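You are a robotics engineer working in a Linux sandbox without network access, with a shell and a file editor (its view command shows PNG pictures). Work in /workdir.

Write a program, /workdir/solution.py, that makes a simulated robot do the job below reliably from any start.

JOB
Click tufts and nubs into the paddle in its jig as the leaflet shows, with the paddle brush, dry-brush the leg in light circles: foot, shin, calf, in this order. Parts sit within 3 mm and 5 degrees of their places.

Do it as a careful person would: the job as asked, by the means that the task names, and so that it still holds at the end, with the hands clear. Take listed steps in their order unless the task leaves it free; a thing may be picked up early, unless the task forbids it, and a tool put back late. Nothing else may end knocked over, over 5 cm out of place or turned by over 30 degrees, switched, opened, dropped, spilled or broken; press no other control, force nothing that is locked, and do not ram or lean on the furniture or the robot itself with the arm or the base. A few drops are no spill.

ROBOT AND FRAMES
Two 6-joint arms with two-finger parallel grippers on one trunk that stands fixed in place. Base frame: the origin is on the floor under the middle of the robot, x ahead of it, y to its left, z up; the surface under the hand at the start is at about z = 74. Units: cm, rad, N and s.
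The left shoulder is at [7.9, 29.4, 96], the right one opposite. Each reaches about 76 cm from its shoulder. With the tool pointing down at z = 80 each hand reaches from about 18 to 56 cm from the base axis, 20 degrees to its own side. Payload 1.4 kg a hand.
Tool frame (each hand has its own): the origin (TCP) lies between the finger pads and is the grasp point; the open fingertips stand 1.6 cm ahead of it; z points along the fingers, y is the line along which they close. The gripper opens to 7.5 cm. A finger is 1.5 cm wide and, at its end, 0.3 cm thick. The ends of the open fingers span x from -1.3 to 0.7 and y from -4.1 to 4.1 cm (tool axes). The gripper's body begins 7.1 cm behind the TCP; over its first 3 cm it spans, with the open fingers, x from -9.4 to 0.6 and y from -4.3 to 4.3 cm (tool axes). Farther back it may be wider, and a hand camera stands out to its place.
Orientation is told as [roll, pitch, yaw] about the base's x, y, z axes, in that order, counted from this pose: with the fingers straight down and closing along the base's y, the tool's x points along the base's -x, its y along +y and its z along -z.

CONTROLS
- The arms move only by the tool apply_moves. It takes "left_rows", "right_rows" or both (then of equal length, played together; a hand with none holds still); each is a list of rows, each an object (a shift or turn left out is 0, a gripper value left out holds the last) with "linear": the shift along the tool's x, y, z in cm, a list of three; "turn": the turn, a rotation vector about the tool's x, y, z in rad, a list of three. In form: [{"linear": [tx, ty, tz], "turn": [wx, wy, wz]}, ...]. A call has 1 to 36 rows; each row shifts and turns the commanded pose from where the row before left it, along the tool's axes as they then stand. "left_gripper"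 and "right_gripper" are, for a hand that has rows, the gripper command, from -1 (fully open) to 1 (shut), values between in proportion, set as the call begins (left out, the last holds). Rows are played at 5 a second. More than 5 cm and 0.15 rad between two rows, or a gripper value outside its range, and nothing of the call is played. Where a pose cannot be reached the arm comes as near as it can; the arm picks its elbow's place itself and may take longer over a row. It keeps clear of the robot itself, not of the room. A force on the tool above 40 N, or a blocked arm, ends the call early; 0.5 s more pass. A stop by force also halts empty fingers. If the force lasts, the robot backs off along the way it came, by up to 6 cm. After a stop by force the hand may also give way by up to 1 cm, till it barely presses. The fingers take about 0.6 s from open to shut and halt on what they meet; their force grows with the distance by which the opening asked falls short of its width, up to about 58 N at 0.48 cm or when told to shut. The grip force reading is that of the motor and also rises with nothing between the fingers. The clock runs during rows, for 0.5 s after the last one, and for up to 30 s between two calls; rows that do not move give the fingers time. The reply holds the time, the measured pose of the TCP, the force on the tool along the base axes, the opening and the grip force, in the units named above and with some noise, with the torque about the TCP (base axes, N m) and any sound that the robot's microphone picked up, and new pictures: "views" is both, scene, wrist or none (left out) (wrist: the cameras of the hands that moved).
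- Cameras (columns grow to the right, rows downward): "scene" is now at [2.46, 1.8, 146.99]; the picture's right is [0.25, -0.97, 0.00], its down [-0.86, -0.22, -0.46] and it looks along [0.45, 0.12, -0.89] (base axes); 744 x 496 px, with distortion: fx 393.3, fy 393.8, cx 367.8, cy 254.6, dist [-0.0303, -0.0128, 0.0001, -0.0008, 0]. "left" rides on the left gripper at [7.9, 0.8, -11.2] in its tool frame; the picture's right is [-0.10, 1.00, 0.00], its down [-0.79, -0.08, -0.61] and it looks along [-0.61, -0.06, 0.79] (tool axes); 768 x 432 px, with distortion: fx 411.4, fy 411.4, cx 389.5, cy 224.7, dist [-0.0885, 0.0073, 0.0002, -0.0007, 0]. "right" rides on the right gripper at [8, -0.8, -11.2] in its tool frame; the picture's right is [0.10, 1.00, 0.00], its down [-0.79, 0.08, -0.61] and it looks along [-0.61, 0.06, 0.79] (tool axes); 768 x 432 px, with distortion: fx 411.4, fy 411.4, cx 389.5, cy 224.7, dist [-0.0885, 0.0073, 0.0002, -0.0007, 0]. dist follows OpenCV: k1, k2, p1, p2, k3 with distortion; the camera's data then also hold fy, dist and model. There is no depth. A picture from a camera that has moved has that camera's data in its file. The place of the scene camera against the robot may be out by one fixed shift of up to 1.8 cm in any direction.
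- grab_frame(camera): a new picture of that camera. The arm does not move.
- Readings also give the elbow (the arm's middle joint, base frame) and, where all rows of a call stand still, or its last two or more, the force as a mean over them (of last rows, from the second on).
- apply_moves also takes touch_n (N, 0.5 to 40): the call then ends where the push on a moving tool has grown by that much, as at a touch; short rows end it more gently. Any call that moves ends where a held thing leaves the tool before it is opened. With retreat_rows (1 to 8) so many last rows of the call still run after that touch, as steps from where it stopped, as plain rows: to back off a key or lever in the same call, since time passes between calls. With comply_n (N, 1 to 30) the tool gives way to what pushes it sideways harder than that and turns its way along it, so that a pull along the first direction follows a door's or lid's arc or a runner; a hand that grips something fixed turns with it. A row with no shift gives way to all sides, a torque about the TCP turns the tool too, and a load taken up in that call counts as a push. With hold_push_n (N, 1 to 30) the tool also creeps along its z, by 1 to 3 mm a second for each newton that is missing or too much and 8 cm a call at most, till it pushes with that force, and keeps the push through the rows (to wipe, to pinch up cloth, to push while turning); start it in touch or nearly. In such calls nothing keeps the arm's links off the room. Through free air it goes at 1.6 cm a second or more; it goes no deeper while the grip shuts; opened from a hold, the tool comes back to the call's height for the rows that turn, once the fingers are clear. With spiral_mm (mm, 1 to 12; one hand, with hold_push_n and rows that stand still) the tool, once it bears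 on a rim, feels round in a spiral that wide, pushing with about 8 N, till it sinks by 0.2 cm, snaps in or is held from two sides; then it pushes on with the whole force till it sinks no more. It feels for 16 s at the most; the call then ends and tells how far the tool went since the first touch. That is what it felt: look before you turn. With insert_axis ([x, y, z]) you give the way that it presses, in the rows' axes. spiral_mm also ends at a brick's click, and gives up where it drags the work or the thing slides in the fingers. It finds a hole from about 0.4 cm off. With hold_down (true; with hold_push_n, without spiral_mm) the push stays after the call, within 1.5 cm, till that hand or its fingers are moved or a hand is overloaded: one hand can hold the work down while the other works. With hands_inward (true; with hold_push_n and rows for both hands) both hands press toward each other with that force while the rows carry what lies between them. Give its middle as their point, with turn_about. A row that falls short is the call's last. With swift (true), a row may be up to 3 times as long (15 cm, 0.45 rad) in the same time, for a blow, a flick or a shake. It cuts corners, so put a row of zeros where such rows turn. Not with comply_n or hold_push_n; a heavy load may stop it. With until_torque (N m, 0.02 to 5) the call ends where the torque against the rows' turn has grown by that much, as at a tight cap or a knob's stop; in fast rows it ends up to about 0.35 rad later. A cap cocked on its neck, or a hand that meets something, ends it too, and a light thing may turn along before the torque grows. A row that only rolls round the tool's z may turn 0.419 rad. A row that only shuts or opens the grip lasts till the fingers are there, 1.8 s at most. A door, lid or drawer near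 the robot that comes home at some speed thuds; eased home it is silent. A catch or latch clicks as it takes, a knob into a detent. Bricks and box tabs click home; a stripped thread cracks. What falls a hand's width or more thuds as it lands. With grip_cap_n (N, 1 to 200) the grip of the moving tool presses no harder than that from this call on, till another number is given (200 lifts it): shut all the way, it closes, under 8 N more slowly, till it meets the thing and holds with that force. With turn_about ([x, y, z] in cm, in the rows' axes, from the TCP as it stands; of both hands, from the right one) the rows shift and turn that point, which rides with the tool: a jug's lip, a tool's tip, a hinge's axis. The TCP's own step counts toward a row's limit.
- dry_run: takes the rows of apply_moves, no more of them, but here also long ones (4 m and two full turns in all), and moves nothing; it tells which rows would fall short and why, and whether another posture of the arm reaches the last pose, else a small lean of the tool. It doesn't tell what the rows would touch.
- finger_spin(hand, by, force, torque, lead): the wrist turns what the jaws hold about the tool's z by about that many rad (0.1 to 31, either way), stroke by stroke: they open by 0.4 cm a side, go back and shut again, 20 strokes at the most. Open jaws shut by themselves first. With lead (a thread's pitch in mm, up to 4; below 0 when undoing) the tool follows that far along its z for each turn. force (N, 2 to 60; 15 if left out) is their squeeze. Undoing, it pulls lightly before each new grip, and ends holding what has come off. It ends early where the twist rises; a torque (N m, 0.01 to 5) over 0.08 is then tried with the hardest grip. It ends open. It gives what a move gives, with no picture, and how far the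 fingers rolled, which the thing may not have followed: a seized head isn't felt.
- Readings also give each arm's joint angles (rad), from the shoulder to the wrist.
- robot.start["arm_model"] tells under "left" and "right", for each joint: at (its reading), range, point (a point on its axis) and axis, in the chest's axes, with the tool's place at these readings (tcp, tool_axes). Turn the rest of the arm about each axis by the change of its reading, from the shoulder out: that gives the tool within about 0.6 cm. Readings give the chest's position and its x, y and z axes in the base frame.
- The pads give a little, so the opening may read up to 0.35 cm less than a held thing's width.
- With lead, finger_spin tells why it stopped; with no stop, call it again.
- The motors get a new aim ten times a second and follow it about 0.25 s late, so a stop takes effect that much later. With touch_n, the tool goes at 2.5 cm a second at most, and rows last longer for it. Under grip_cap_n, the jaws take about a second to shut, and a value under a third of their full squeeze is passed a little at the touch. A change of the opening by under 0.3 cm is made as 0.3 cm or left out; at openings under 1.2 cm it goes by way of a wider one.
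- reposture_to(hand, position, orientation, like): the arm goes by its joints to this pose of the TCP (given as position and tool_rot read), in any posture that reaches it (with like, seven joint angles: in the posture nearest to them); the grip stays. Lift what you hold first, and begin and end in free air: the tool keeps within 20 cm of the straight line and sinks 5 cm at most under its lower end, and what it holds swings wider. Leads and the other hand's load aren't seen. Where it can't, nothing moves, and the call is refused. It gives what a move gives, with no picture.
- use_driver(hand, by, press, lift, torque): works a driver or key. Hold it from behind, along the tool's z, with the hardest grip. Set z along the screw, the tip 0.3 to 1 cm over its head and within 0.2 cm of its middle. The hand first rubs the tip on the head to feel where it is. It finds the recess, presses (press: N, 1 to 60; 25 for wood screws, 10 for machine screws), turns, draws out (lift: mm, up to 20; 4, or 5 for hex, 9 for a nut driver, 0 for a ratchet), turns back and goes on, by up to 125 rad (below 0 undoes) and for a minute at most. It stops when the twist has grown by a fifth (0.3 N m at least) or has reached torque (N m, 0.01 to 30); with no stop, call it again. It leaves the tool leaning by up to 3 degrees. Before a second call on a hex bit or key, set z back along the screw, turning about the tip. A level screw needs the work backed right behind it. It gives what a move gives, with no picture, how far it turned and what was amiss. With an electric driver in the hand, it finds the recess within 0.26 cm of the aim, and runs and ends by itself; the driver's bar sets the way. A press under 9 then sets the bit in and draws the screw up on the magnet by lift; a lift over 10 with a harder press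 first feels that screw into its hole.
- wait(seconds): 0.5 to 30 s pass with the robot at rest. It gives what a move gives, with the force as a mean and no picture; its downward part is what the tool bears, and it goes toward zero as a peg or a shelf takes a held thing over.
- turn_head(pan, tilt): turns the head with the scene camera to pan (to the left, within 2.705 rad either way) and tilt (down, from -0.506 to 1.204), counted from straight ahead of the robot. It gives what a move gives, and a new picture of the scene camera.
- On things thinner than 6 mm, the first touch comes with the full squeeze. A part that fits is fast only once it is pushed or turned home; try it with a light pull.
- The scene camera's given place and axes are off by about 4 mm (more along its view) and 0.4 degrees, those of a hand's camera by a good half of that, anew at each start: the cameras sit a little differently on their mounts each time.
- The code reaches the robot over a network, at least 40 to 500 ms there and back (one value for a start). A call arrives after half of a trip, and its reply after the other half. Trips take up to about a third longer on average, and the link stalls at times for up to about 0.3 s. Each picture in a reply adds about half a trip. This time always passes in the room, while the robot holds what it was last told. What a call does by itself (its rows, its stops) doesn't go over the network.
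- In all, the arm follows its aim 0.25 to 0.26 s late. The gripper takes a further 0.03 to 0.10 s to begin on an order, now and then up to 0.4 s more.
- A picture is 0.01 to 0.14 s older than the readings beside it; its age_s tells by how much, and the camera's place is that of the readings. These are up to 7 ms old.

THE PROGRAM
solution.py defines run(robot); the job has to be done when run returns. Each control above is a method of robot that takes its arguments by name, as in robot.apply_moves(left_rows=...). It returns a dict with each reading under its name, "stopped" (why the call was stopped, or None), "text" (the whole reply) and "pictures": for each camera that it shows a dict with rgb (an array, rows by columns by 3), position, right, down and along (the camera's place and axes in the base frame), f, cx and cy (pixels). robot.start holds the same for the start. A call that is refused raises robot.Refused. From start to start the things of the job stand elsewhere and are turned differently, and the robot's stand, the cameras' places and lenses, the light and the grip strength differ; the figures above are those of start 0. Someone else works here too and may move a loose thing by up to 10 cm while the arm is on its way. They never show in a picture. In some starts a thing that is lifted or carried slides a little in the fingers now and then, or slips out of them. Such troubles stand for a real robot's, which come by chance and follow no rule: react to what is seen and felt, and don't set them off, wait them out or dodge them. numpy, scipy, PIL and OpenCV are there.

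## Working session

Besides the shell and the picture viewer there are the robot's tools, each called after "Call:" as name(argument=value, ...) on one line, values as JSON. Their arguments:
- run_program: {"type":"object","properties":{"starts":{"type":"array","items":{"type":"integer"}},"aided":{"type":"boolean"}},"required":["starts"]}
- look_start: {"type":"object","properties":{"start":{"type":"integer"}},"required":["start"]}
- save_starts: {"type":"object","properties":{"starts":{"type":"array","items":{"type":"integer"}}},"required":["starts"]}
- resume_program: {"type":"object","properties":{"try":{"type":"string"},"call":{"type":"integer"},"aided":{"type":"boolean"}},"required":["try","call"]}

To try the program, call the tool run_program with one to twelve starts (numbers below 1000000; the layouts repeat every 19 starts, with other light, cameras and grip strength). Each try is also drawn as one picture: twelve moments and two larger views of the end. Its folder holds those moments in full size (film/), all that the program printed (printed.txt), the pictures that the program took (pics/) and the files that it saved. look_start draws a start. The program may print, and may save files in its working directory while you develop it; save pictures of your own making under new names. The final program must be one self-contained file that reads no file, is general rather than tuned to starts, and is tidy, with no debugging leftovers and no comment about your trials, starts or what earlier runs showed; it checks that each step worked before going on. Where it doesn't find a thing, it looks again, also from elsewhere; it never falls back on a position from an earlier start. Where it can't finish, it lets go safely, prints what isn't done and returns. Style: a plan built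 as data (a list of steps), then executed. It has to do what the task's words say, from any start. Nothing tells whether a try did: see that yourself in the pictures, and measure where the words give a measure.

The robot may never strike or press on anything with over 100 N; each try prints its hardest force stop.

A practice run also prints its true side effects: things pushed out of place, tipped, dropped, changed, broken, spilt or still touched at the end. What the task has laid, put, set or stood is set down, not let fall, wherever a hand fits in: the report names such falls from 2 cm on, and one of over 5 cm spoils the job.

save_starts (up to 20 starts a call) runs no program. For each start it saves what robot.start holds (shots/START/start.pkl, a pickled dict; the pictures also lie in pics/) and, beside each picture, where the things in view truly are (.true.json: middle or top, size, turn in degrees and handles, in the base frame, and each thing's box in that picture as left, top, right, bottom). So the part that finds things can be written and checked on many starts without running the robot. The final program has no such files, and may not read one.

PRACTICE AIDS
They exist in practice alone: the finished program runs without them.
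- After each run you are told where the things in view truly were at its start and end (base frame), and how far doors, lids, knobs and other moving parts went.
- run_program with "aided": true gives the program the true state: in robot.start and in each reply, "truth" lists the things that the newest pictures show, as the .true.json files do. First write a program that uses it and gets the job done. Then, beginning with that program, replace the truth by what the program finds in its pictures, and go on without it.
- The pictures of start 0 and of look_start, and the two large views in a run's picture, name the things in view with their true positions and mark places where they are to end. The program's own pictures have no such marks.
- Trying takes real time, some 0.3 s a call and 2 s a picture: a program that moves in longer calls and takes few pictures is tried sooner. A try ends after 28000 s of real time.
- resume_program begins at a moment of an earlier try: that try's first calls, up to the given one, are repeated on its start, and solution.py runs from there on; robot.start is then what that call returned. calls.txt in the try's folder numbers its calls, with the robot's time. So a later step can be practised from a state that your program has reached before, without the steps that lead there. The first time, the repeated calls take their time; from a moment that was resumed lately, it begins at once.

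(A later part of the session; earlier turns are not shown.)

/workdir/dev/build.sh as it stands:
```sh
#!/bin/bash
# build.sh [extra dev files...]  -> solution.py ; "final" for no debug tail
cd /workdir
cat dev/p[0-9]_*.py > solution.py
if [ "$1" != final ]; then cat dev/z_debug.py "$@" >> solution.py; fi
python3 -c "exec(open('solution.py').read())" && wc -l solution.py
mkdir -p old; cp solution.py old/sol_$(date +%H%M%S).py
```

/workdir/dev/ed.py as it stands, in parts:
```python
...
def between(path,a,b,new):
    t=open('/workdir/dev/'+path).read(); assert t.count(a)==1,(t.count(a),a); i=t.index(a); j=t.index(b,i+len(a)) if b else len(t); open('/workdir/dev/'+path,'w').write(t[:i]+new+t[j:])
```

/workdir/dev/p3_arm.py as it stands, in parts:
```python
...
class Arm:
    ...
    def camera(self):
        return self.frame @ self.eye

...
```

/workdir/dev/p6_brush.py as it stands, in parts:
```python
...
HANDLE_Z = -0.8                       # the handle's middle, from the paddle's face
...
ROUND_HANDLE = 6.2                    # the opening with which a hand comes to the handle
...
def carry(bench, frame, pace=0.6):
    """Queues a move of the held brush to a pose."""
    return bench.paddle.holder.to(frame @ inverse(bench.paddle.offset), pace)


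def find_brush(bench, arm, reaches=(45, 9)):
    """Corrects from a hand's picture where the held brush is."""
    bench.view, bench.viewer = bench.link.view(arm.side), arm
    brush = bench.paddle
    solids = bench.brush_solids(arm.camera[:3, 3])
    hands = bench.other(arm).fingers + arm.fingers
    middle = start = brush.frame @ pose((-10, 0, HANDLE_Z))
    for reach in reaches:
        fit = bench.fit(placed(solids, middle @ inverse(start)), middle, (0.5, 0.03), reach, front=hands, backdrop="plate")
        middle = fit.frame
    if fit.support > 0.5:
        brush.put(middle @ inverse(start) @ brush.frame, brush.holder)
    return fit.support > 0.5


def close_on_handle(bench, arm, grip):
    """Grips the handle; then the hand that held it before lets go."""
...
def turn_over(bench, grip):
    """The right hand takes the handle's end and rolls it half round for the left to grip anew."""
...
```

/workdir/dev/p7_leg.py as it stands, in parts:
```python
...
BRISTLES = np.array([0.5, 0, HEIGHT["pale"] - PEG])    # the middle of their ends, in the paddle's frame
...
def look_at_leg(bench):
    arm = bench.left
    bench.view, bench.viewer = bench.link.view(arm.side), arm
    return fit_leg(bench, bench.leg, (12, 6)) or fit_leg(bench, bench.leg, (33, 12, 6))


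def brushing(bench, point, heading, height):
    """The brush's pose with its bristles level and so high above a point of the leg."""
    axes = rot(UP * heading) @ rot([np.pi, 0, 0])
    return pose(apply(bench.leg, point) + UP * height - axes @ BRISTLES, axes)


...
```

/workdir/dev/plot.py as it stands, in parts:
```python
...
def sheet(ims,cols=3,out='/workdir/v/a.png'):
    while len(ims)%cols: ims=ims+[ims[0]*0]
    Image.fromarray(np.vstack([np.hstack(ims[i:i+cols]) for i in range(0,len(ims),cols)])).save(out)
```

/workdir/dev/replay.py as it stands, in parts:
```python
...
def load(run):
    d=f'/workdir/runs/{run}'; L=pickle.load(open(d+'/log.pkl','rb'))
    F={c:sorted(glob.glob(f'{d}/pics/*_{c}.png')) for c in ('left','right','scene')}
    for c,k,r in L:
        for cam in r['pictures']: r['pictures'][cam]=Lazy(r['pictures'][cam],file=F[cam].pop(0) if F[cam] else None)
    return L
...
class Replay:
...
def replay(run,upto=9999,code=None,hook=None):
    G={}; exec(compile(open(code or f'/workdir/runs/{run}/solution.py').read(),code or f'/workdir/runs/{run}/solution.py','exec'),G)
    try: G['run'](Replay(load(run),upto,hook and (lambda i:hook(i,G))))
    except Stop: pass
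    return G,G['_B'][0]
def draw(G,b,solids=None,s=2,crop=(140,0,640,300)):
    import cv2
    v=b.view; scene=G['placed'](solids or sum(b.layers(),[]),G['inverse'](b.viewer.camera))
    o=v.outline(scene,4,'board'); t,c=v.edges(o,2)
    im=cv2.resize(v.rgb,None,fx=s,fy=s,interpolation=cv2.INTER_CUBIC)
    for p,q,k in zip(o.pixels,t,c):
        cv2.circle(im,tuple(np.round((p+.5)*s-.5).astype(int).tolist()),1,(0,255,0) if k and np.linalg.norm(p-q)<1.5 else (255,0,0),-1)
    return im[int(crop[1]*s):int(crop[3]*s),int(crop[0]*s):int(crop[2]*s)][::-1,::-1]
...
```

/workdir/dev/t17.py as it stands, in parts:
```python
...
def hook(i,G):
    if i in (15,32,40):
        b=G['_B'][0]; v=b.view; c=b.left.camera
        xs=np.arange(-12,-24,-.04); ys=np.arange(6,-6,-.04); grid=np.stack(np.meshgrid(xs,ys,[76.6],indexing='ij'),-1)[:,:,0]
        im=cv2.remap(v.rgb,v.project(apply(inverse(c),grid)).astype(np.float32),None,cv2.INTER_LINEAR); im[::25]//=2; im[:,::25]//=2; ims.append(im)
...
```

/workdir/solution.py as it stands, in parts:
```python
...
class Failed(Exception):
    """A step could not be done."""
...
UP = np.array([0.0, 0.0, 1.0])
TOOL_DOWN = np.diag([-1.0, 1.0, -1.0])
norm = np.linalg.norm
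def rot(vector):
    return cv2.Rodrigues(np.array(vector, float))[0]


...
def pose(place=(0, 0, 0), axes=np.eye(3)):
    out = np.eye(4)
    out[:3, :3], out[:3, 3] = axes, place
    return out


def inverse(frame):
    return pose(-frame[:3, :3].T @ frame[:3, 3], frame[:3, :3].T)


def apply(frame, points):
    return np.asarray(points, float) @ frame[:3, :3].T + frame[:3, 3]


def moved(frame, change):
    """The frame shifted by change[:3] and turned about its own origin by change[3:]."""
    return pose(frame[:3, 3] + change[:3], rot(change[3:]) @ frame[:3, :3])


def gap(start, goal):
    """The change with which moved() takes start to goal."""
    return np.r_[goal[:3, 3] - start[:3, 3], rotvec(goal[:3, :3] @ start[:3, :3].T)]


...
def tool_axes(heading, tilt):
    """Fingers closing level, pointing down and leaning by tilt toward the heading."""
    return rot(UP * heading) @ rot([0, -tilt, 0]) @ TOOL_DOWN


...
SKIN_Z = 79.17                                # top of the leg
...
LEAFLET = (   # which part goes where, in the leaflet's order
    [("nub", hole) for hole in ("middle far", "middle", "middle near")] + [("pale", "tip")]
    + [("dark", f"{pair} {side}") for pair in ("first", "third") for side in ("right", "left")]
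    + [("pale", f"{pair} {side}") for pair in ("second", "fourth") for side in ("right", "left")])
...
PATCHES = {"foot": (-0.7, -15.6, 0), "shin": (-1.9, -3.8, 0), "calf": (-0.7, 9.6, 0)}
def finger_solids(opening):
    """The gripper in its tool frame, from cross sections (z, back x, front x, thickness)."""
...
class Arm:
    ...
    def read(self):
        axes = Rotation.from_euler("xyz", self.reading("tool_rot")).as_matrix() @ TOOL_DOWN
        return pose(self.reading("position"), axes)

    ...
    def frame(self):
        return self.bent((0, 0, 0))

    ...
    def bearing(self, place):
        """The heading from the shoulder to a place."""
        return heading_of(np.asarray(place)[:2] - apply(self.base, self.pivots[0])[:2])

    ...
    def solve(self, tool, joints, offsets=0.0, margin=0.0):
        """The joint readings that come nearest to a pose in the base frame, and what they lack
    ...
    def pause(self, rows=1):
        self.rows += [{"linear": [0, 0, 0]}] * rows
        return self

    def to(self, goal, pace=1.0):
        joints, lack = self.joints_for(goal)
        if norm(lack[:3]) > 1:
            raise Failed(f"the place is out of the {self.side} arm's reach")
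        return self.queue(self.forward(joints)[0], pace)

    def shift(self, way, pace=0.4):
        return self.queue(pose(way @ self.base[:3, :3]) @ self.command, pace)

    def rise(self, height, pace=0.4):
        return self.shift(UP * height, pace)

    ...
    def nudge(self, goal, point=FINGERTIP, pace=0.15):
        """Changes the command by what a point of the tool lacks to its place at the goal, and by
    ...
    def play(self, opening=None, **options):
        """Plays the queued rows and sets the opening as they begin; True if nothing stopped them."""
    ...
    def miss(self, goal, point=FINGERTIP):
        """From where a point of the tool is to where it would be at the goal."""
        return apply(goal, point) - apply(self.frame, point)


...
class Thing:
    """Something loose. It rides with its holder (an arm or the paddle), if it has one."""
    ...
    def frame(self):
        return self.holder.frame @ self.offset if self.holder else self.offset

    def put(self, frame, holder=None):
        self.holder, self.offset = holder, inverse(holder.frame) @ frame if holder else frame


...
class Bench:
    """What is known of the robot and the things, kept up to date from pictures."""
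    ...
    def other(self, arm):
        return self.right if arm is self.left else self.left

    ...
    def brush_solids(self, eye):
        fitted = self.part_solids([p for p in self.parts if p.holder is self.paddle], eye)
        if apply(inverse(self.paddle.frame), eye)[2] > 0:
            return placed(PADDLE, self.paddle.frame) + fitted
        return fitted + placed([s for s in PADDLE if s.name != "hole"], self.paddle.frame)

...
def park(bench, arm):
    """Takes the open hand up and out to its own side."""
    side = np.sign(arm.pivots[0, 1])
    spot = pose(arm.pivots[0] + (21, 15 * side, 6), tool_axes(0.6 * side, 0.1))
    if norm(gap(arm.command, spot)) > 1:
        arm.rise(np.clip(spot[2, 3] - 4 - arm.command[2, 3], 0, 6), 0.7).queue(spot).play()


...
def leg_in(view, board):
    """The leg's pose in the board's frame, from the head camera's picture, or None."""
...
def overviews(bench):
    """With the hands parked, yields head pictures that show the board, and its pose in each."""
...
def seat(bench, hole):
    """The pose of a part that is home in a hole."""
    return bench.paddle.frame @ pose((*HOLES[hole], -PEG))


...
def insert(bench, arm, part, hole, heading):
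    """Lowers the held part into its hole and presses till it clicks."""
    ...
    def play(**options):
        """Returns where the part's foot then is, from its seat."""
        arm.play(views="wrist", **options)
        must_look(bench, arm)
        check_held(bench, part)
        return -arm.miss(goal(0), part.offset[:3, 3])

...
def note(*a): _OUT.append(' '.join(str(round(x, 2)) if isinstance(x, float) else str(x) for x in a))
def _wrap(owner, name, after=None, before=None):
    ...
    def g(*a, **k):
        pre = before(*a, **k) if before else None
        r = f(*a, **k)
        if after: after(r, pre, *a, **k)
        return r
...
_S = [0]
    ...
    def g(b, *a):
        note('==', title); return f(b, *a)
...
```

View /workdir/v/a.png

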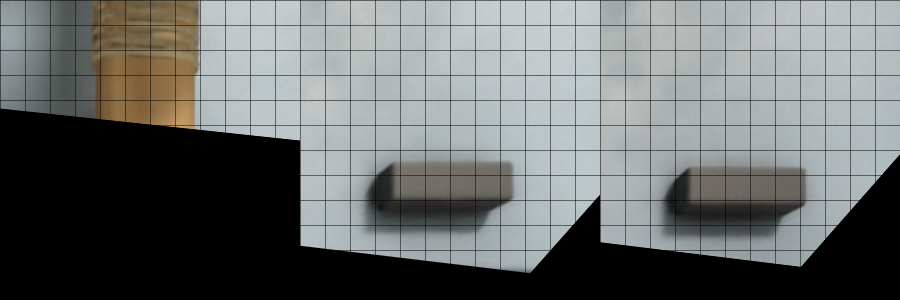

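```bash
cd /workdir && cp dev/p6_brush.py old/p6_endgrip.py && python3 - <<'E'
import sys; sys.path.insert(0,'dev'); from ed import *
between('p6_brush.py','LEAN = 0.2','def carry','''ROUND_HANDLE = 5.0                    # the opening with which a hand comes to the handle
FACE_DOWN = rot([np.pi, 0, 0])

# Tool poses in the paddle's frame, the way from which the hand comes, and the opening it reads.
# The back grip leans far, so the soft wrist cushions the bristles and doesn't dig them in.
Grip = namedtuple("Grip", "tool way width")
FACE_GRIP = Grip(pose((-15.0, 0, HANDLE_Z), tool_axes(0, 0.4)), UP, 2.34)
BACK_GRIP = Grip(pose((-13.5, 0, HANDLE_Z), FACE_DOWN @ tool_axes(np.pi, -0.75)), -UP, 2.34)
NECK_GRIP = Grip(pose((-7.3, 0, HANDLE_Z), rot([-np.pi / 2, 0, 0])), np.array([0, -1, 0]), 1.5)


def holding(brush, grip, distance=0.0):
    """The tool's pose for a grip on the brush at a pose, or so far short of it."""
    return brush @ pose(grip.way * distance) @ grip.tool


def meeting_place(bench, pitch):
    """The brush's pose at which the hands pass it to each other, with its head pitched down."""
    axes = rot(UP * -0.6) @ rot([-0.25, 0, 0]) @ rot([0, pitch, 0])
    return bench.right.base @ pose(bench.right.pivots[0] + (34, 38, 5), axes) @ pose(-NECK_GRIP.tool[:3, 3])


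''')
between('p6_brush.py','def turn_over',None,'''def turn_over(bench, old, new):
    """The right hand takes the brush by its neck and swings it over for the left to grip anew."""
    left, right, brush = bench.left, bench.right, bench.paddle
    flat, hanging = meeting_place(bench, 0), meeting_place(bench, 1.8)
    start, end = (flat, hanging) if old is FACE_GRIP else (hanging, flat)
    left.rise(8, 0.8)
    carry(bench, start).pause().play()
    right.to(holding(brush.frame, NECK_GRIP, 16)).to(holding(brush.frame, NECK_GRIP, 6), 0.5).pause().play(ROUND_HANDLE, views="both")
    right.nudge(holding(brush.frame, NECK_GRIP), pace=0.3).play(views="both")
    close_on_handle(bench, right, NECK_GRIP)
    left.to(holding(brush.frame, old, 4), 0.4).pause().to(holding(flat @ pose((-10, 0, 0)), FACE_GRIP, 3), 0.7).play(views="wrist")
    carry(bench, end).pause().play()
    for distance in (None, 4):
        if distance:
            left.to(holding(brush.frame, new, distance), 0.6).pause()
        left.play(views="wrist")
        if not find_brush(bench, left):
            raise Failed("the brush is not to be seen in the right hand")
    for _ in range(3):
        left.nudge(holding(brush.frame, new), pace=0.3).play(views="both")
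        find_brush(bench, left, (9,))
        if norm(left.miss(holding(brush.frame, new))) < 0.3:
            break
    close_on_handle(bench, left, new)
    right.to(holding(brush.frame, NECK_GRIP, 5), 0.4).to(holding(brush.frame, NECK_GRIP, 16)).play()
    park(bench, right)


''')
between('p7_leg.py','def brushing',None,'''def brushing(bench, patch, height, ahead=0.0):
    """The brush's pose with its bristles level, so high above a patch and so far past it."""
    spot = apply(bench.leg, PATCHES[patch])
    axes = rot(UP * (bench.left.bearing(spot) - 1.05)) @ FACE_DOWN
    return pose(spot + UP * height + axes @ ((ahead, 0, 0) - BRISTLES), axes)


def find_leg(bench):
    for view, board in overviews(bench):
        bench.leg = leg_in(view, board)
        if bench.leg is not None:
            return
    raise Failed("the leg is not to be seen")


''')
E
cat > dev/r0.py <<'E'

def tr(b):
    T=b.link.reply.get('truth',[])
    for t in T:
        if t['name']=='paddle brush':
            F=inverse(b.left.base)@b.paddle.frame; d=np.subtract(t['centre'],t['handles'][0])
            note('      TRUTH',t['centre'],t['tilt'],t['foot_top_z'],'dir',d/norm(d),'mine',apply(b.paddle.frame,(-7.0,0,-.8)),round(float(np.degrees(np.arccos(F[2,2]))),1),F[:3,0]); break
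def assume(b):
    b.parts=[Thing(k,pose()) for k,h in LEAFLET]
    for p,(k,h) in zip(b.parts,LEAFLET): p.put(seat(b,h),b.paddle); b.filled[h]=p
def _fb(r,pre,b,a,*x): note('      BRUSH',r,_S[0],gap(pose((-10,0,0)),inverse(pre)@b.paddle.frame@pose((-10,0,0)))*[1,1,1,57,57,57]); tr(b)
_wrap(None,'find_brush',_fb,lambda b,*x:b.paddle.frame)
_wrap(None,'close_on_handle',lambda r,pre,b,a,g:note('      GRIP',gap(g.tool,inverse(b.paddle.offset))*[1,1,1,57,57,57]),lambda b,*x:tr(b))
E
cat > dev/e7.py <<'E'

def hgt(b): return float(apply(b.paddle.frame,BRISTLES)[2]-SKIN_Z)
def lag(b): return apply(b.left.read@b.paddle.offset,BRISTLES)-apply(b.left.command@b.paddle.offset,BRISTLES)
def st(b,v='both',look=False,**o):
    L=b.left; L.play(views=v,**o); ok=look and look_at_leg(b)
    T=[t['foot_top_z'][0] for t in b.link.reply.get('truth',[]) if 'tuft' in t['name']]
    note('      H',ok,hgt(b),'at',apply(inverse(b.leg)@b.paddle.frame,BRISTLES)[:2],'lag',lag(b),'q',np.round((L.aim-L.joints)*1000).astype(int),'tilt',b.paddle.frame[2,:2]*57.3,(min(T),max(T)) if T else '')
    if v!='none': tr(b)
def hover(b,name):
    L=b.left
    carry(b,brushing(b,name,7,11)).pause(); st(b,look=True)
    carry(b,brushing(b,name,5)).pause()
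    carry(b,pose((2.8,0,0))@brushing(b,name,3),.3).pause(); st(b,look=True)
def down(b,more):
    L=b.left; L.rise(-1).pause(); st(b,'none'); l0=lag(b)[2]
    for k in range(12):
        L.rise(-0.5).pause(); st(b,'wrist')
        if lag(b)[2]-l0>0.2: break
    L.rise(lag(b)[2]-l0-more).pause(); st(b)
def arc(b,a0,n):
    A=a0+np.arange(n+1)*np.pi/12
    for d in np.diff(2.8*np.c_[np.cos(A),np.sin(A),A*0],axis=0): b.left.shift(d,1)
def away(b,name):
    b.left.rise(5); carry(b,brushing(b,name,7,11)).pause(); st(b,look=True)
def exp(b):
    L=b.left
    carry(b,brushing(b,'foot',14,5))
    for name,more in (('foot',.8),('shin',.8),('calf',1.3)):
        hover(b,name)
        if name=='shin':
            note('AIR')
            for k in range(8): arc(b,k*np.pi/4,3); st(b,'none')
        down(b,more); note('CIRCLE')
        arc(b,0,72); st(b)
        for k in range(8): arc(b,k*np.pi/4,3); st(b,'none')
        away(b,name)
PLAN=PLAN[:1]+[('assume',assume,())]+PLAN[1:3]+[('leg',find_leg,()),('take',take_brush,()),('turn',turn_over,(FACE_GRIP,BACK_GRIP)),('exp',exp,())]
E
dev/build.sh dev/r0.py dev/e7.py
cat > dev/mock.py <<'E'
"""kinematic dry run of the brush steps: no pictures; prints clearances. usage: mock.py cx cy"""
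import sys; sys.path.insert(0,'/workdir/dev'); from replay import *
exec(open('/workdir/solution.py').read())
from scipy.spatial import cKDTree
class M:
    class Refused(Exception): pass
    def __init__(s): s.start=dict(load('010_start0')[0][2]); s.start.pop('truth',0); s.r=dict(s.start); s.rows=0
    def apply_moves(s,**k):
        side='left' if 'left_rows' in k else 'right'; a=getattr(b,side); T=a.read; o=b.other(a); keep=a.joints
        if side+'_gripper' in k: s.r[side+'_opening']=max(3.75*(1-k[side+'_gripper']),2.34 if side=='left' else 1.5); b.link.reply[side+'_opening']=s.r[side+'_opening']
        lo=far=mg=hh=bh=99; xm=-99
        for row in k[side+'_rows']:
            T=T@moved(pose(),np.r_[row['linear'],row.get('turn',[0,0,0])]); a.joints=a.solve(T,a.joints)[0]
            P=np.vstack([x.points[::3] for x in b.brush_solids(UP*200)]); H=hand(a)
            mine=np.vstack([H,P]) if b.paddle.holder is a else H
            lo=min(lo,mine[:,2].min()); xm=max(xm,mine[:,0].max()); mg=min(mg,(a.joints-a.limits[:,0]).min(),(a.limits[:,1]-a.joints).min())
            hh=min(hh,cKDTree(hand(o)).query(H)[0].min())
            if b.paddle.holder: bh=min(bh,cKDTree(hand(b.other(b.paddle.holder))).query(P)[0].min())
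        s.rows+=len(k[side+'_rows'])
        print('  %s rows %d low %.1f xmax %.1f margin %.2f hands %.1f brush-other %.1f'%(side,len(k[side+'_rows']),lo,xm,mg,hh,bh),a.joints)
        s.r[side+'_position']=T[:3,3]; s.r[side+'_tool_rot']=Rotation.from_matrix(T[:3,:3]@TOOL_DOWN).as_euler('xyz'); s.r[side+'_joint angles']=np.insert(a.joints,2,0); s.r['text']=''
        return dict(s.r)
def hand(a):
    P=[]
    for x in finger_solids(a.opening):
        p=x.points; P.append((p[:,None,None]+np.linspace(0,1,7)[:,None]*(p[None,:,None]-p[:,None,None])).reshape(-1,3))
    P.append(np.array(list(product((6.5,9.5),(-2,2),(-13,-10)))))
    return apply(a.frame,np.vstack(P))
b=Bench(M()); C=list(map(float,sys.argv[1:3]))
for a in b.arms: a.base=pose((-C[0],-C[1],0))
Bench.look=lambda *a:True; find_brush=look_at_leg=lambda *a:True
assume(b); b.leg=pose((-6.9,29,SKIN_Z))
for a in b.arms: park(b,a)
exec(sys.argv[3])
E
python3 dev/mock.py 46.4 15.3 "
print('take'); take_brush(b); print('turn'); turn_over(b,FACE_GRIP,BACK_GRIP); carry(b,brushing(b,'foot',14,5))
for n in PATCHES: print(n); hover(b,n); away(b,n)
print('back'); turn_over(b,BACK_GRIP,FACE_GRIP)"
```

```text
1228 solution.py
  left rows 7 low 96.4 xmax -3.6 margin 0.18 hands 19.0 brush-other 99.0 [-0.62 0.02 1.79 1.23 1.57 -0.02]
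  right rows 9 low 96.4 xmax -5.9 margin 0.16 hands 43.7 brush-other 99.0 [-0.62 0.02 1.80 1.23 1.57 -0.02]
take
  left rows 11 low 83.8 xmax -9.2 margin 0.39 hands 49.7 brush-other 99.0 [0.57 0.04 2.31 0.45 1.78 0.53]
  left rows 4 low 78.8 xmax -9.3 margin 0.65 hands 49.9 brush-other 99.0 [0.57 0.18 2.40 0.22 1.78 0.53]
  left rows 6 low 75.8 xmax -9.3 margin 0.61 hands 50.8 brush-other 99.0 [0.57 0.28 2.44 0.08 1.78 0.53]
  left rows 2 low 75.8 xmax -9.3 margin 0.61 hands 52.5 brush-other 99.0 [0.57 0.28 2.44 0.08 1.78 0.53]
  left rows 6 low 76.4 xmax 6.2 margin 0.62 hands 51.4 brush-other 55.9 [0.57 0.12 2.37 0.31 1.78 0.53]
turn
  left rows 13 low 83.4 xmax 6.6 margin 0.66 hands 47.3 brush-other 42.1 [0.43 0.04 1.86 0.88 1.28 -0.07]
  right rows 29 low 94.7 xmax -7.0 margin 0.21 hands 4.9 brush-other 3.5 [0.89 0.07 2.53 -0.78 1.50 -1.59]
  right rows 6 low 93.2 xmax -3.8 margin 0.47 hands 1.2 brush-other 1.6 [0.91 0.31 2.32 -0.80 1.51 -1.59]
  right rows 2 low 94.7 xmax -3.8 margin 0.47 hands 1.9 brush-other 0.1 [0.91 0.31 2.32 -0.80 1.51 -1.59]
  left rows 1 low 94.7 xmax -4.5 margin 0.66 hands 1.1 brush-other 1.2 [0.43 0.04 1.86 0.88 1.28 -0.07]
  left rows 8 low 96.0 xmax -3.9 margin 0.45 hands 1.5 brush-other 1.3 [0.31 -0.32 2.04 1.09 1.24 -0.18]
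  right rows 24 low 83.7 xmax 5.2 margin 0.55 hands 7.5 brush-other 4.0 [0.76 0.25 2.18 -0.60 1.37 0.18]
  left rows 1 low 97.6 xmax -12.3 margin 0.45 hands 10.9 brush-other 13.7 [0.31 -0.32 2.04 1.09 1.24 -0.18]
  left rows 7 low 98.2 xmax -0.7 margin 0.49 hands 1.2 brush-other 2.2 [0.39 0.08 1.60 0.90 1.25 -0.04]
  left rows 4 low 99.0 xmax 2.4 margin 0.64 hands 0.9 brush-other 1.2 [0.42 0.22 1.47 0.88 1.26 -0.01]
  left rows 2 low 99.0 xmax 2.4 margin 0.65 hands 1.6 brush-other 0.1 [0.42 0.22 1.47 0.88 1.26 -0.01]
  right rows 1 low 90.0 xmax -3.3 margin 0.88 hands 2.4 brush-other 1.6 [0.76 0.25 2.18 -0.60 1.37 0.18]
  right rows 6 low 90.4 xmax -4.2 margin 0.44 hands 3.1 brush-other 1.6 [0.61 -0.45 2.61 -0.33 1.22 0.14]
  right rows 15 low 93.9 xmax -10.3 margin 0.31 hands 13.7 brush-other 11.9 [-0.62 0.02 1.80 1.23 1.57 -0.02]
foot
  left rows 36 low 83.8 xmax 2.3 margin 0.34 hands 49.0 brush-other 45.7 [-0.58 0.23 2.16 0.84 0.83 1.44]
  left rows 2 low 86.2 xmax 1.8 margin 0.55 hands 69.8 brush-other 57.4 [-0.52 0.26 2.21 0.72 0.82 1.51]
  left rows 10 low 82.2 xmax 0.8 margin 0.53 hands 71.4 brush-other 59.0 [-0.82 0.56 1.97 0.92 0.87 1.12]
  left rows 8 low 83.9 xmax 1.8 margin 0.44 hands 69.8 brush-other 57.4 [-0.52 0.26 2.21 0.72 0.82 1.51]
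shin
  left rows 6 low 86.2 xmax 4.4 margin 0.54 hands 71.7 brush-other 60.1 [-0.88 0.27 2.19 0.71 0.82 1.52]
  left rows 10 low 82.2 xmax 2.8 margin 0.54 hands 81.0 brush-other 73.0 [-1.15 0.54 2.00 0.88 0.86 1.16]
  left rows 8 low 83.9 xmax 4.4 margin 0.48 hands 79.8 brush-other 71.9 [-0.88 0.27 2.19 0.71 0.82 1.52]
calf
  left rows 6 low 86.2 xmax 7.9 margin 0.39 hands 82.2 brush-other 75.2 [-1.08 0.45 1.93 0.69 0.82 1.67]
  left rows 10 low 82.2 xmax 5.9 margin 0.47 hands 92.6 brush-other 89.0 [-1.31 0.64 1.82 0.83 0.83 1.36]
  left rows 8 low 83.9 xmax 7.9 margin 0.39 hands 91.9 brush-other 88.5 [-1.08 0.45 1.93 0.69 0.82 1.67]
back
  left rows 36 low 85.1 xmax 7.9 margin 0.39 hands 54.9 brush-other 47.6 [0.16 0.07 1.73 0.78 1.09 0.25]
  left rows 7 low 83.8 xmax 2.4 margin 0.65 hands 47.9 brush-other 45.5 [0.42 0.22 1.47 0.88 1.26 -0.01]
  right rows 20 low 91.5 xmax -6.5 margin 0.35 hands 5.5 brush-other 3.5 [0.72 0.02 2.38 -0.56 1.33 0.17]
  right rows 6 low 90.0 xmax -3.3 margin 0.71 hands 2.5 brush-other 1.6 [0.76 0.25 2.18 -0.60 1.37 0.18]
  right rows 2 low 90.0 xmax -4.0 margin 0.88 hands 1.6 brush-other 0.1 [0.76 0.25 2.18 -0.60 1.37 0.18]
  left rows 1 low 99.0 xmax 2.4 margin 0.65 hands 0.9 brush-other 1.2 [0.42 0.22 1.47 0.88 1.26 -0.01]
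  left rows 9 low 97.6 xmax 1.3 margin 0.45 hands 0.9 brush-other 1.2 [0.31 -0.32 2.04 1.09 1.24 -0.18]
  right rows 24 low 83.7 xmax 5.3 margin 0.47 hands 7.5 brush-other 4.0 [0.91 0.31 2.32 -0.80 1.51 -1.59]
  left rows 1 low 97.6 xmax -12.3 margin 0.45 hands 7.5 brush-other 4.3 [0.31 -0.32 2.04 1.09 1.24 -0.18]
  left rows 5 low 97.8 xmax -3.9 margin 0.48 hands 2.3 brush-other 1.9 [0.40 0.05 1.69 1.04 1.26 -0.10]
  left rows 4 low 94.8 xmax -4.1 margin 0.55 hands 1.2 brush-other 1.2 [0.43 0.03 1.86 0.88 1.27 -0.07]
  left rows 2 low 95.2 xmax -4.5 margin 0.66 hands 2.0 brush-other 0.1 [0.43 0.03 1.86 0.88 1.27 -0.07]
  right rows 1 low 93.2 xmax -3.8 margin 0.47 hands 1.4 brush-other 1.6 [0.91 0.31 2.32 -0.80 1.51 -1.59]
  right rows 6 low 93.6 xmax -4.7 margin 0.25 hands 2.4 brush-other 1.6 [0.85 -0.47 2.81 -0.52 1.46 -1.60]
  right rows 24 low 96.4 xmax -10.3 margin 0.21 hands 12.3 brush-other 11.9 [-0.62 0.02 1.80 1.23 1.57 -0.02]
```

```bash
cd /workdir && sed -i 's/(34, 38, 5)/(34, 38, 6.5)/' dev/p6_brush.py && dev/build.sh dev/r0.py dev/e7.py
```

```text
1228 solution.py
```

Call:
resume_program(try="009_start34", call=181, aided=true)

```text
start 34: the program ran to its end; ended at 490 s after 26 calls; force stops 0; side effects: none; picture: runs/012_start34/film.png
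truly, at the start (base frame, cm): massage nub middle [37.0, -7.2, 77.2], turned -90.0 degrees; massage nub middle [44.5, -12.7, 77.2], turned -90.0 degrees; massage nub middle [52.0, 3.8, 77.2], turned -90.0 degrees; pale bristle tuft middle [37.0, 3.8, 77.5], turned -90.0 degrees; dark bristle tuft middle [44.5, -1.7, 77.5], turned -90.0 degrees; pale bristle tuft middle [52.0, -12.7, 77.5], turned -90.0 degrees; dark bristle tuft middle [37.0, -12.7, 77.5], turned -90.0 degrees; pale bristle tuft middle [44.5, -7.2, 77.5], turned -90.0 degrees; dark bristle tuft middle [52.0, -7.2, 77.5], turned -90.0 degrees; pale bristle tuft middle [52.0, -1.7, 77.5], turned -90.0 degrees; dark bristle tuft middle [37.0, -1.7, 77.5], turned -90.0 degrees; pale bristle tuft middle [44.5, 3.8, 77.5], turned -90.0 degrees; paddle brush middle [44.3, 15.3, 77.4], turned -90.0 degrees; practice leg middle [44.5, 44.3, 77.3], turned -90.0 degrees; purple face cloth middle [35.3, -36.5, 76.8], its own corners [[37.5, -25.3, 74.3], [41.1, -37.0, 74.5], [31.8, -48.0, 74.3], [41.6, -34.8, 78.6]], 21% lying open; brush work board middle [44.5, 23.8, 75.7], turned -90.0 degrees
truly, at the end (base frame, cm): massage nub middle [38.2, 6.0, 90.7], turned -134.0 degrees; massage nub middle [39.0, 6.2, 92.8], turned -131.0 degrees; dark bristle tuft middle [37.5, 4.0, 92.4], turned -129.0 degrees; pale bristle tuft middle [40.5, 7.5, 93.3], turned -131.0 degrees; dark bristle tuft middle [40.2, 7.9, 91.0], turned -131.0 degrees; pale bristle tuft middle [38.6, 4.8, 94.2], turned -137.0 degrees; dark bristle tuft middle [36.3, 4.1, 87.8], turned -145.0 degrees; pale bristle tuft middle [36.6, 3.7, 90.1], turned -135.0 degrees; paddle brush middle [39.5, 7.5, 97.6], turned -125.0 degrees; practice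 leg middle [44.5, 44.3, 77.3], turned -90.0 degrees; brush work board middle [44.5, 23.8, 75.7], turned -90.0 degrees; leaflet middle [75.8, 26.0, 87.3], turned -80.0 degrees
solution.py:1185: RuntimeWarning: invalid value encountered in arccos
  note('      TRUTH',t['centre'],t['tilt'],t['foot_top_z'],'dir',d/norm(d),'mine',apply(b.paddle.frame,(-7.0,0,-.8)),round(float(np.degrees(np.arccos(F[2,2]))),1),F[:3,0]); break
Could not turn: the brush is not to be seen in the right hand.
Not done: turn; exp.
```

```bash
cd /workdir; awk '/== take/,0' runs/012_start34/notes.txt | grep -v "miss" | cut -c1-200 | sed 's/  */ /g'; cat dev/rb.py; python3 dev/rb.py 2 0.8 - 012_start34:16,18,19,22,24,25
```

```text
== take
 #13 p12 t453.7 L11 open 5.00 F[-1.9, 2.0, 0.1] 
 fix [0.04 -0.36 0.05] [-0.47 -0.15 -0.34] tip [-14.82 -0.30 84.11] sup 0.79
 #14 p13 t455.6 L4 open 5.00 F[-0.4, -0.1, 1.9] 
 fix [0.05 -0.13 0.03] [-0.09 -0.03 -0.06] tip [-14.66 -0.02 79.16] sup 0.77
 #15 p14 t457.9 L6 open 5.00 F[-0.4, 0.0, 1.9] 
 fix [0.04 0.02 0.10] [0.07 -0.03 -0.00] tip [-14.39 0.05 76.17] sup 0.78
 TRUTH [44.4, 15.5, 77.4] 0 [76.6, 78.2] dir [1.00 0.00 0.00] mine [-7.01 0.15 77.40] nan [1.00 -0.00 -0.00]
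 #16 p14 t459.7 L2 open 2.35 F[-2.8, 2.2, 2.5] 
 GRIP [0.15 -0.19 0.17 -0.21 0.38 -0.16]
 #17 p15 t461.7 L6 open 2.35 F[0.5, -0.8, -3.9] 
 fix [-0.01 0.21 -0.10] [-0.20 0.51 -0.65] tip [-14.18 0.51 80.70] sup 0.83
 BRUSH True 0.81 [0.45 -0.17 -0.08 0.30 -0.11 0.33]
 TRUTH [44.5, 15.7, 81.8] 1 [80.7, 82.8] dir [1.00 0.02 -0.02] mine [-6.45 0.48 81.71] 1.3 [1.00 -0.00 -0.02]
== turn
 #18 p15 t465.3 L12 open 2.35 F[-0.7, -0.6, -2.8] 
 #19 p17 t472.0 R29 open 5.00 F[-2.0, -2.3, 1.1] 
 #20 p19 t474.5 R6 open 5.00 F[-2.8, -3.6, 0.5] 
 TRUTH [39.7, 8.5, 98.3] 14 [96.3, 100.4] dir [0.83 -0.55 -0.03] mine [-11.23 -6.86 98.27] 14.0 [0.83 -0.55 -0.02]
 #21 p19 t476.5 R2 open 1.52 F[-1.5, -2.0, 0.0] 
 #22 p19 t477.8 L1 open 5.05 F[-0.7, -0.5, -0.9] 
 GRIP [0.17 0.03 0.34 -0.28 0.32 0.36]
 #23 p20 t480.3 L8 open 5.05 F[0.9, -1.7, 1.1] 
 #24 p20 t486.2 R24 open 1.52 F[-2.4, -0.9, 0.4] 
 #25 p21 t487.3 L1 open 5.05 F[0.2, -0.8, 1.1] 
 BRUSH True 0.86 [0.24 -0.52 0.69 0.77 -0.53 -0.03]
 TRUTH [39.5, 7.5, 97.6] 102 [83.9, 111.3] dir [-0.33 -0.09 -0.94] mine [-11.78 -8.37 97.36] 101.3 [-0.32 -0.09 -0.94]
 #26 p22 t489.8 L7 open 5.05 F[-2.6, 1.4, -2.1] 
 BRUSH False 0.29 [-0.00 0.00 -0.00 0.00 0.00 0.00]
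 TRUTH [39.5, 7.5, 97.6] 102 [83.9, 111.3] dir [-0.33 -0.09 -0.94] mine [-11.78 -8.37 97.36] 101.3 [-0.32 -0.09 -0.94]
"""rb.py cols scale code|- run:call,call : overlays of the brush after find_brush"""
import sys; sys.path.insert(0,'/workdir/dev'); from replay import *
ims=[]
def show(G):
    b=G['_B'][0]; a=b.viewer; m=G['masking']
    ims.append(draw(G,b,(G['placed'](G['LEG'],b.leg) if getattr(b,'leg',None) is not None else [])+b.brush_solids(a.camera[:3,3])+b.other(a).fingers+m(a.fingers),float(sys.argv[2]),(0,0,768,432)))
for a in sys.argv[4:]:
    run,c=a.split(':'); c=list(map(int,c.split(',')))
    replay(run,max(c),code=None if sys.argv[3]=='-' else sys.argv[3],hook=lambda i,G: i in c and show(G))
sheet(ims,int(sys.argv[1]))/workdir/runs/012_start34/solution.py:1185: RuntimeWarning: invalid value encountered in arccos
  note('      TRUTH',t['centre'],t['tilt'],t['foot_top_z'],'dir',d/norm(d),'mine',apply(b.paddle.frame,(-7.0,0,-.8)),round(float(np.degrees(np.arccos(F[2,2]))),1),F[:3,0]); break
```

View /workdir/v/a.png

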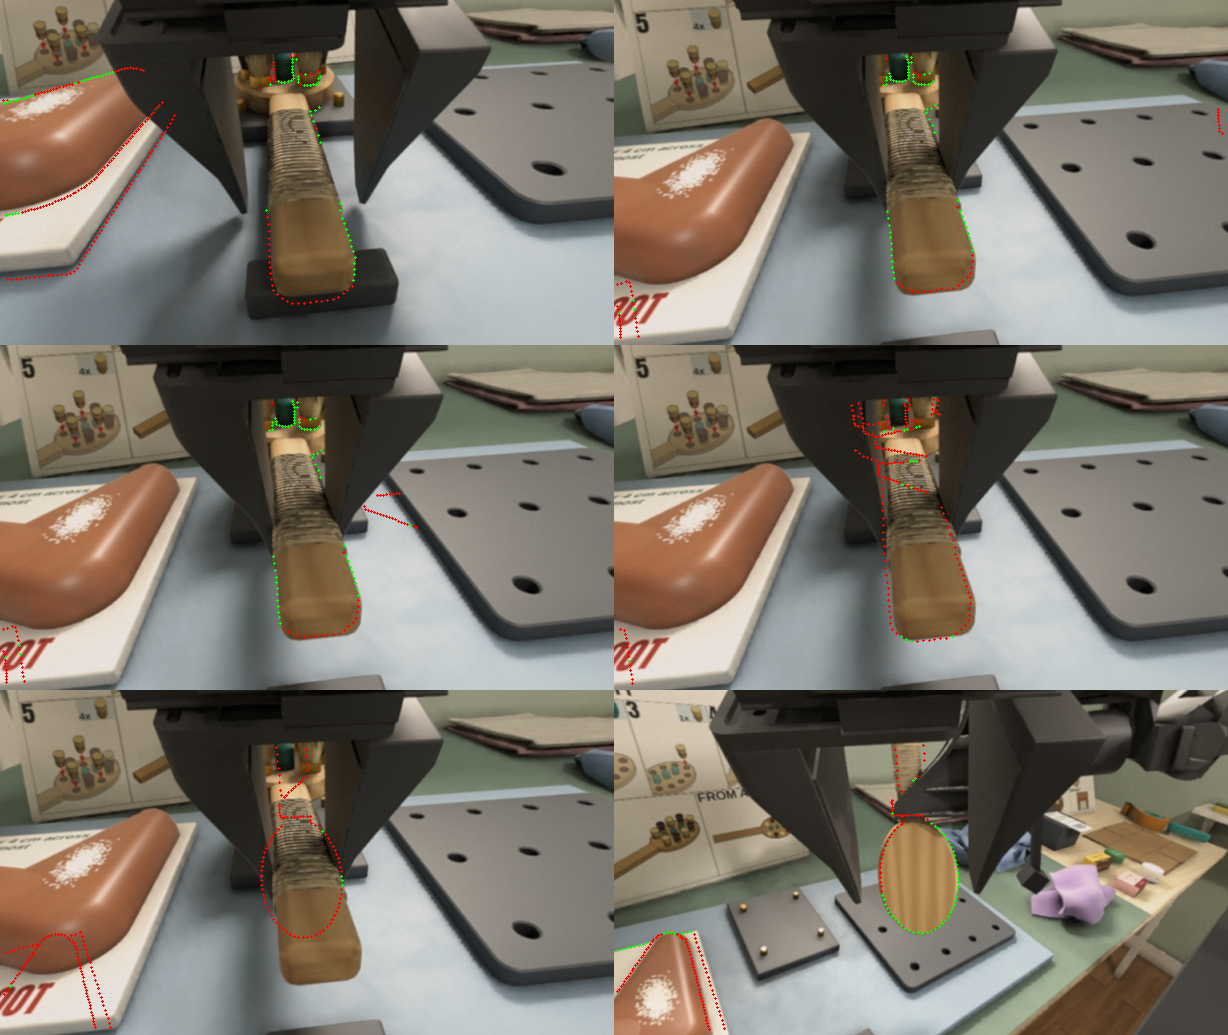

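```bash
cd /workdir && cat > dev/rb.py <<'E'
"""rb.py cols scale code|- run:call,call : overlays of the brush (call may end in r for the right camera)"""
import sys; sys.path.insert(0,'/workdir/dev'); from replay import *
import warnings; warnings.simplefilter('ignore')
ims=[]
def show(G,side):
    b=G['_B'][0]; a=getattr(b,side); m=G['masking']; keep=b.view,b.viewer; b.view,b.viewer=G['View'](b.link.reply['pictures'][side]),a
    ims.append(draw(G,b,(G['placed'](G['LEG'],b.leg) if getattr(b,'leg',None) is not None else [])+b.brush_solids(a.camera[:3,3])+b.other(a).fingers+m(a.fingers),float(sys.argv[2]),(0,0,768,432)))
    b.view,b.viewer=keep
for a in sys.argv[4:]:
    run,c=a.split(':'); c=c.split(',')
    replay(run,max(int(x.strip('r')) for x in c),code=None if sys.argv[3]=='-' else sys.argv[3],hook=lambda i,G: [show(G,s) for s,e in (('left',''),('right','r')) if str(i)+e in c])
sheet(ims,int(sys.argv[1]))
E
python3 dev/rb.py 2 0.8 - 012_start34:19,19r,20,20r,23,26
```

```text
) for x in c),code=None if sys.argv[3]=='-' else sys.argv[3],hook=lambda i,G: [show(G,s) for s,e in (('left',''),('right','r')) if str(i)+e in c])
                                                                                                                  ~~~~^^^^^
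  File "/workdir/dev/rb.py", line 6, in show
    b=G['_B'][0]; a=getattr(b,side); m=G['masking']; keep=b.view,b.viewer; b.view,b.viewer=G['View'](b.link.reply['pictures'][side]),a
                                                                                                     ~~~~~~~~~~~~~~~~~~~~~~~~^^^^^^
KeyError: 'left'
Traceback (most recent call last):
  File "/workdir/dev/rb.py", line 12, in <module>
    sheet(ims,int(sys.argv[1]))
    ~~~~~^^^^^^^^^^^^^^^^^^^^^^
  File "/workdir/dev/replay.py", line 39, in sheet
    Image.fromarray(np.vstack([np.hstack(ims[i:i+cols]) for i in range(0,len(ims),cols)])).save(out)
                    ~~~~~~~~~^^^^^^^^^^^^^^^^^^^^^^^^^^^^^^^^^^^^^^^^^^^^^^^^^^^^^^^^^^^^
ValueError: need at least one array to concatenate
```

View /workdir/v/a.png

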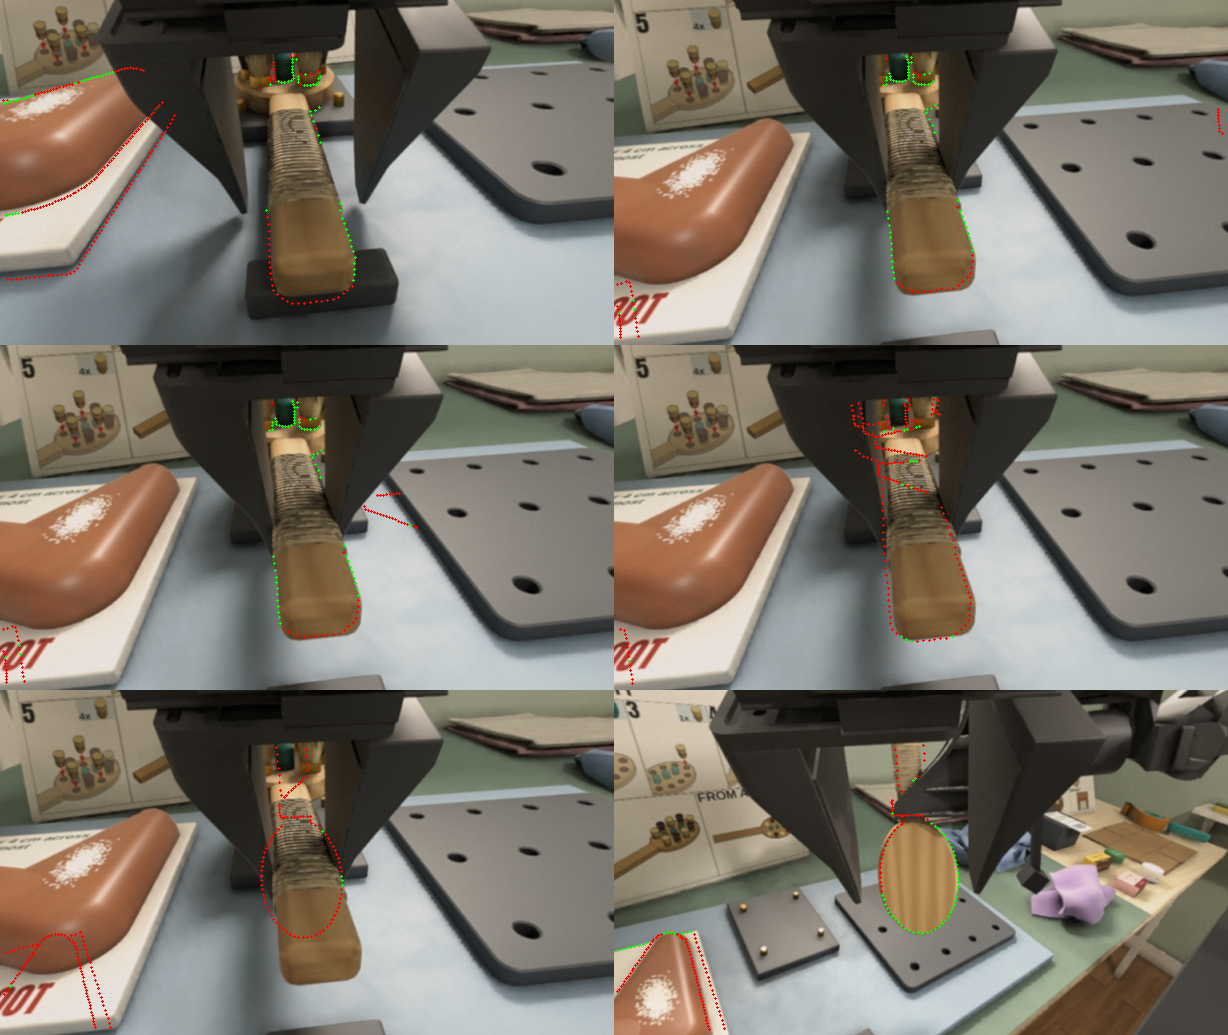

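```bash
cd /workdir && python3 dev/rb.py 2 0.8 - 012_start34:19r,20r,23,26
```

```text
Could not turn: the brush is not to be seen in the right hand.
Not done: turn; exp.
```

View /workdir/v/a.png

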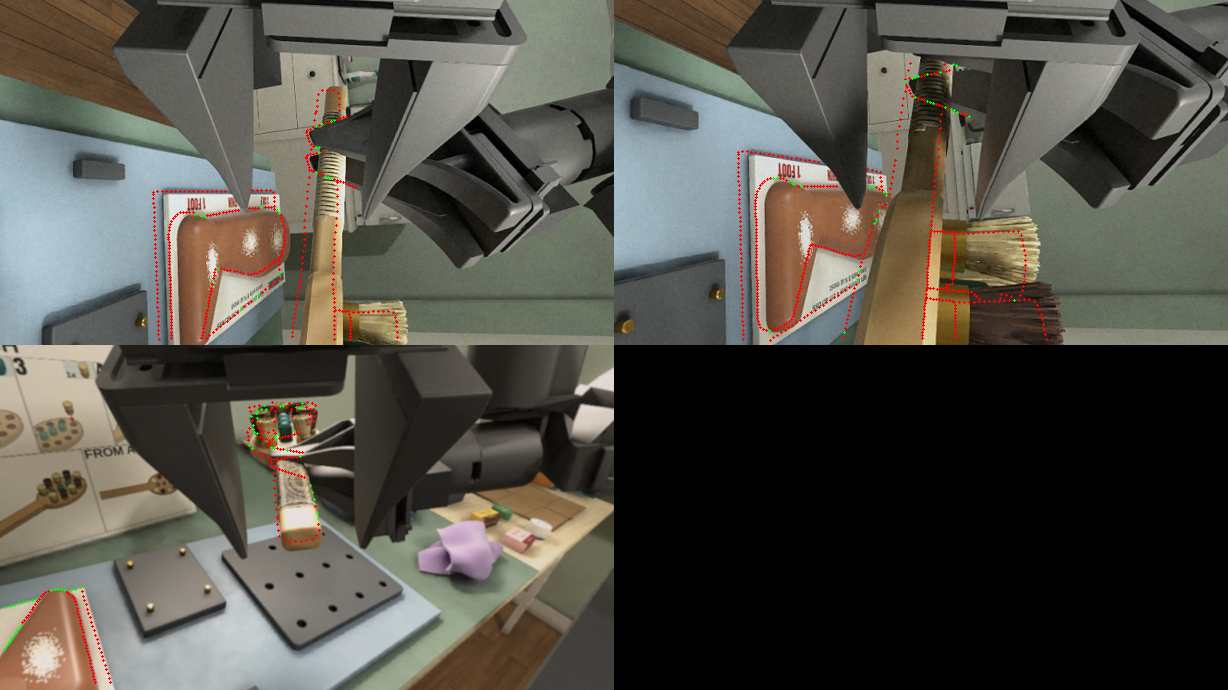

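```bash
cd /workdir && python3 - <<'E'
import sys; sys.path.insert(0,'dev'); from ed import *
sub('replay.py',"""    try: G['run'](Replay(load(run),upto,hook and (lambda i:hook(i,G))))
""","""    R=Replay(load(run),upto,hook and (lambda i:hook(i,G)))
    try: G['run'](R); hook and hook(R.i,G)
""")
E
python3 dev/rb.py 1 1 - 012_start34:26
```

```text
Could not turn: the brush is not to be seen in the right hand.
Not done: turn; exp.
```

View /workdir/v/a.png

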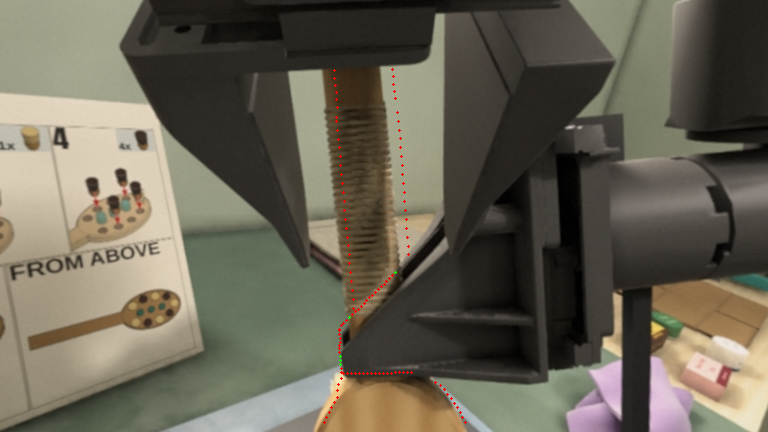

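```bash
cd /workdir && sed -i 's/reach, front=hands, backdrop="plate")/reach, front=hands)/' dev/p6_brush.py && sed -i 's/np.arccos(F\[2,2\])/angle_between(F[:3,2],UP)/' dev/r0.py && dev/build.sh dev/r0.py dev/e7.py && python3 - <<'E'
import sys; sys.path.insert(0,'dev'); from replay import *
G,b=replay('012_start34',26,code='solution.py'); print('\n'.join(l for l in G['_OUT'] if 'BRUSH' in l or 'TRUTH' in l))
E
```

```text
1228 solution.py
      TRUTH [44.4, 15.5, 77.4] 0 [76.6, 78.2] dir [1.00 0.00 0.00] mine [-7.01 0.15 77.40] 0.0 [1.00 -0.00 -0.00]
      BRUSH True 0.92 [0.42 -0.18 -0.11 0.19 -0.37 0.38]
      TRUTH [44.5, 15.7, 81.8] 1 [80.7, 82.8] dir [1.00 0.02 -0.02] mine [-6.48 0.47 81.70] 1.0 [1.00 -0.00 -0.02]
      TRUTH [39.7, 8.5, 98.3] 14 [96.3, 100.4] dir [0.83 -0.55 -0.03] mine [-11.26 -6.85 98.26] 14.1 [0.83 -0.55 -0.02]
      BRUSH True 0.95 [0.00 -0.11 0.33 -0.39 0.47 -1.59]
      TRUTH [39.5, 7.5, 97.6] 102 [83.9, 111.3] dir [-0.33 -0.09 -0.94] mine [-11.85 -7.84 97.64] 102.3 [-0.34 -0.11 -0.93]
      BRUSH True 0.72 [0.01 -0.02 0.50 0.77 0.55 0.79]
      TRUTH [39.5, 7.5, 97.6] 102 [83.9, 111.3] dir [-0.33 -0.09 -0.94] mine [-11.47 -8.10 97.52] 102.7 [-0.34 -0.09 -0.94]
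```

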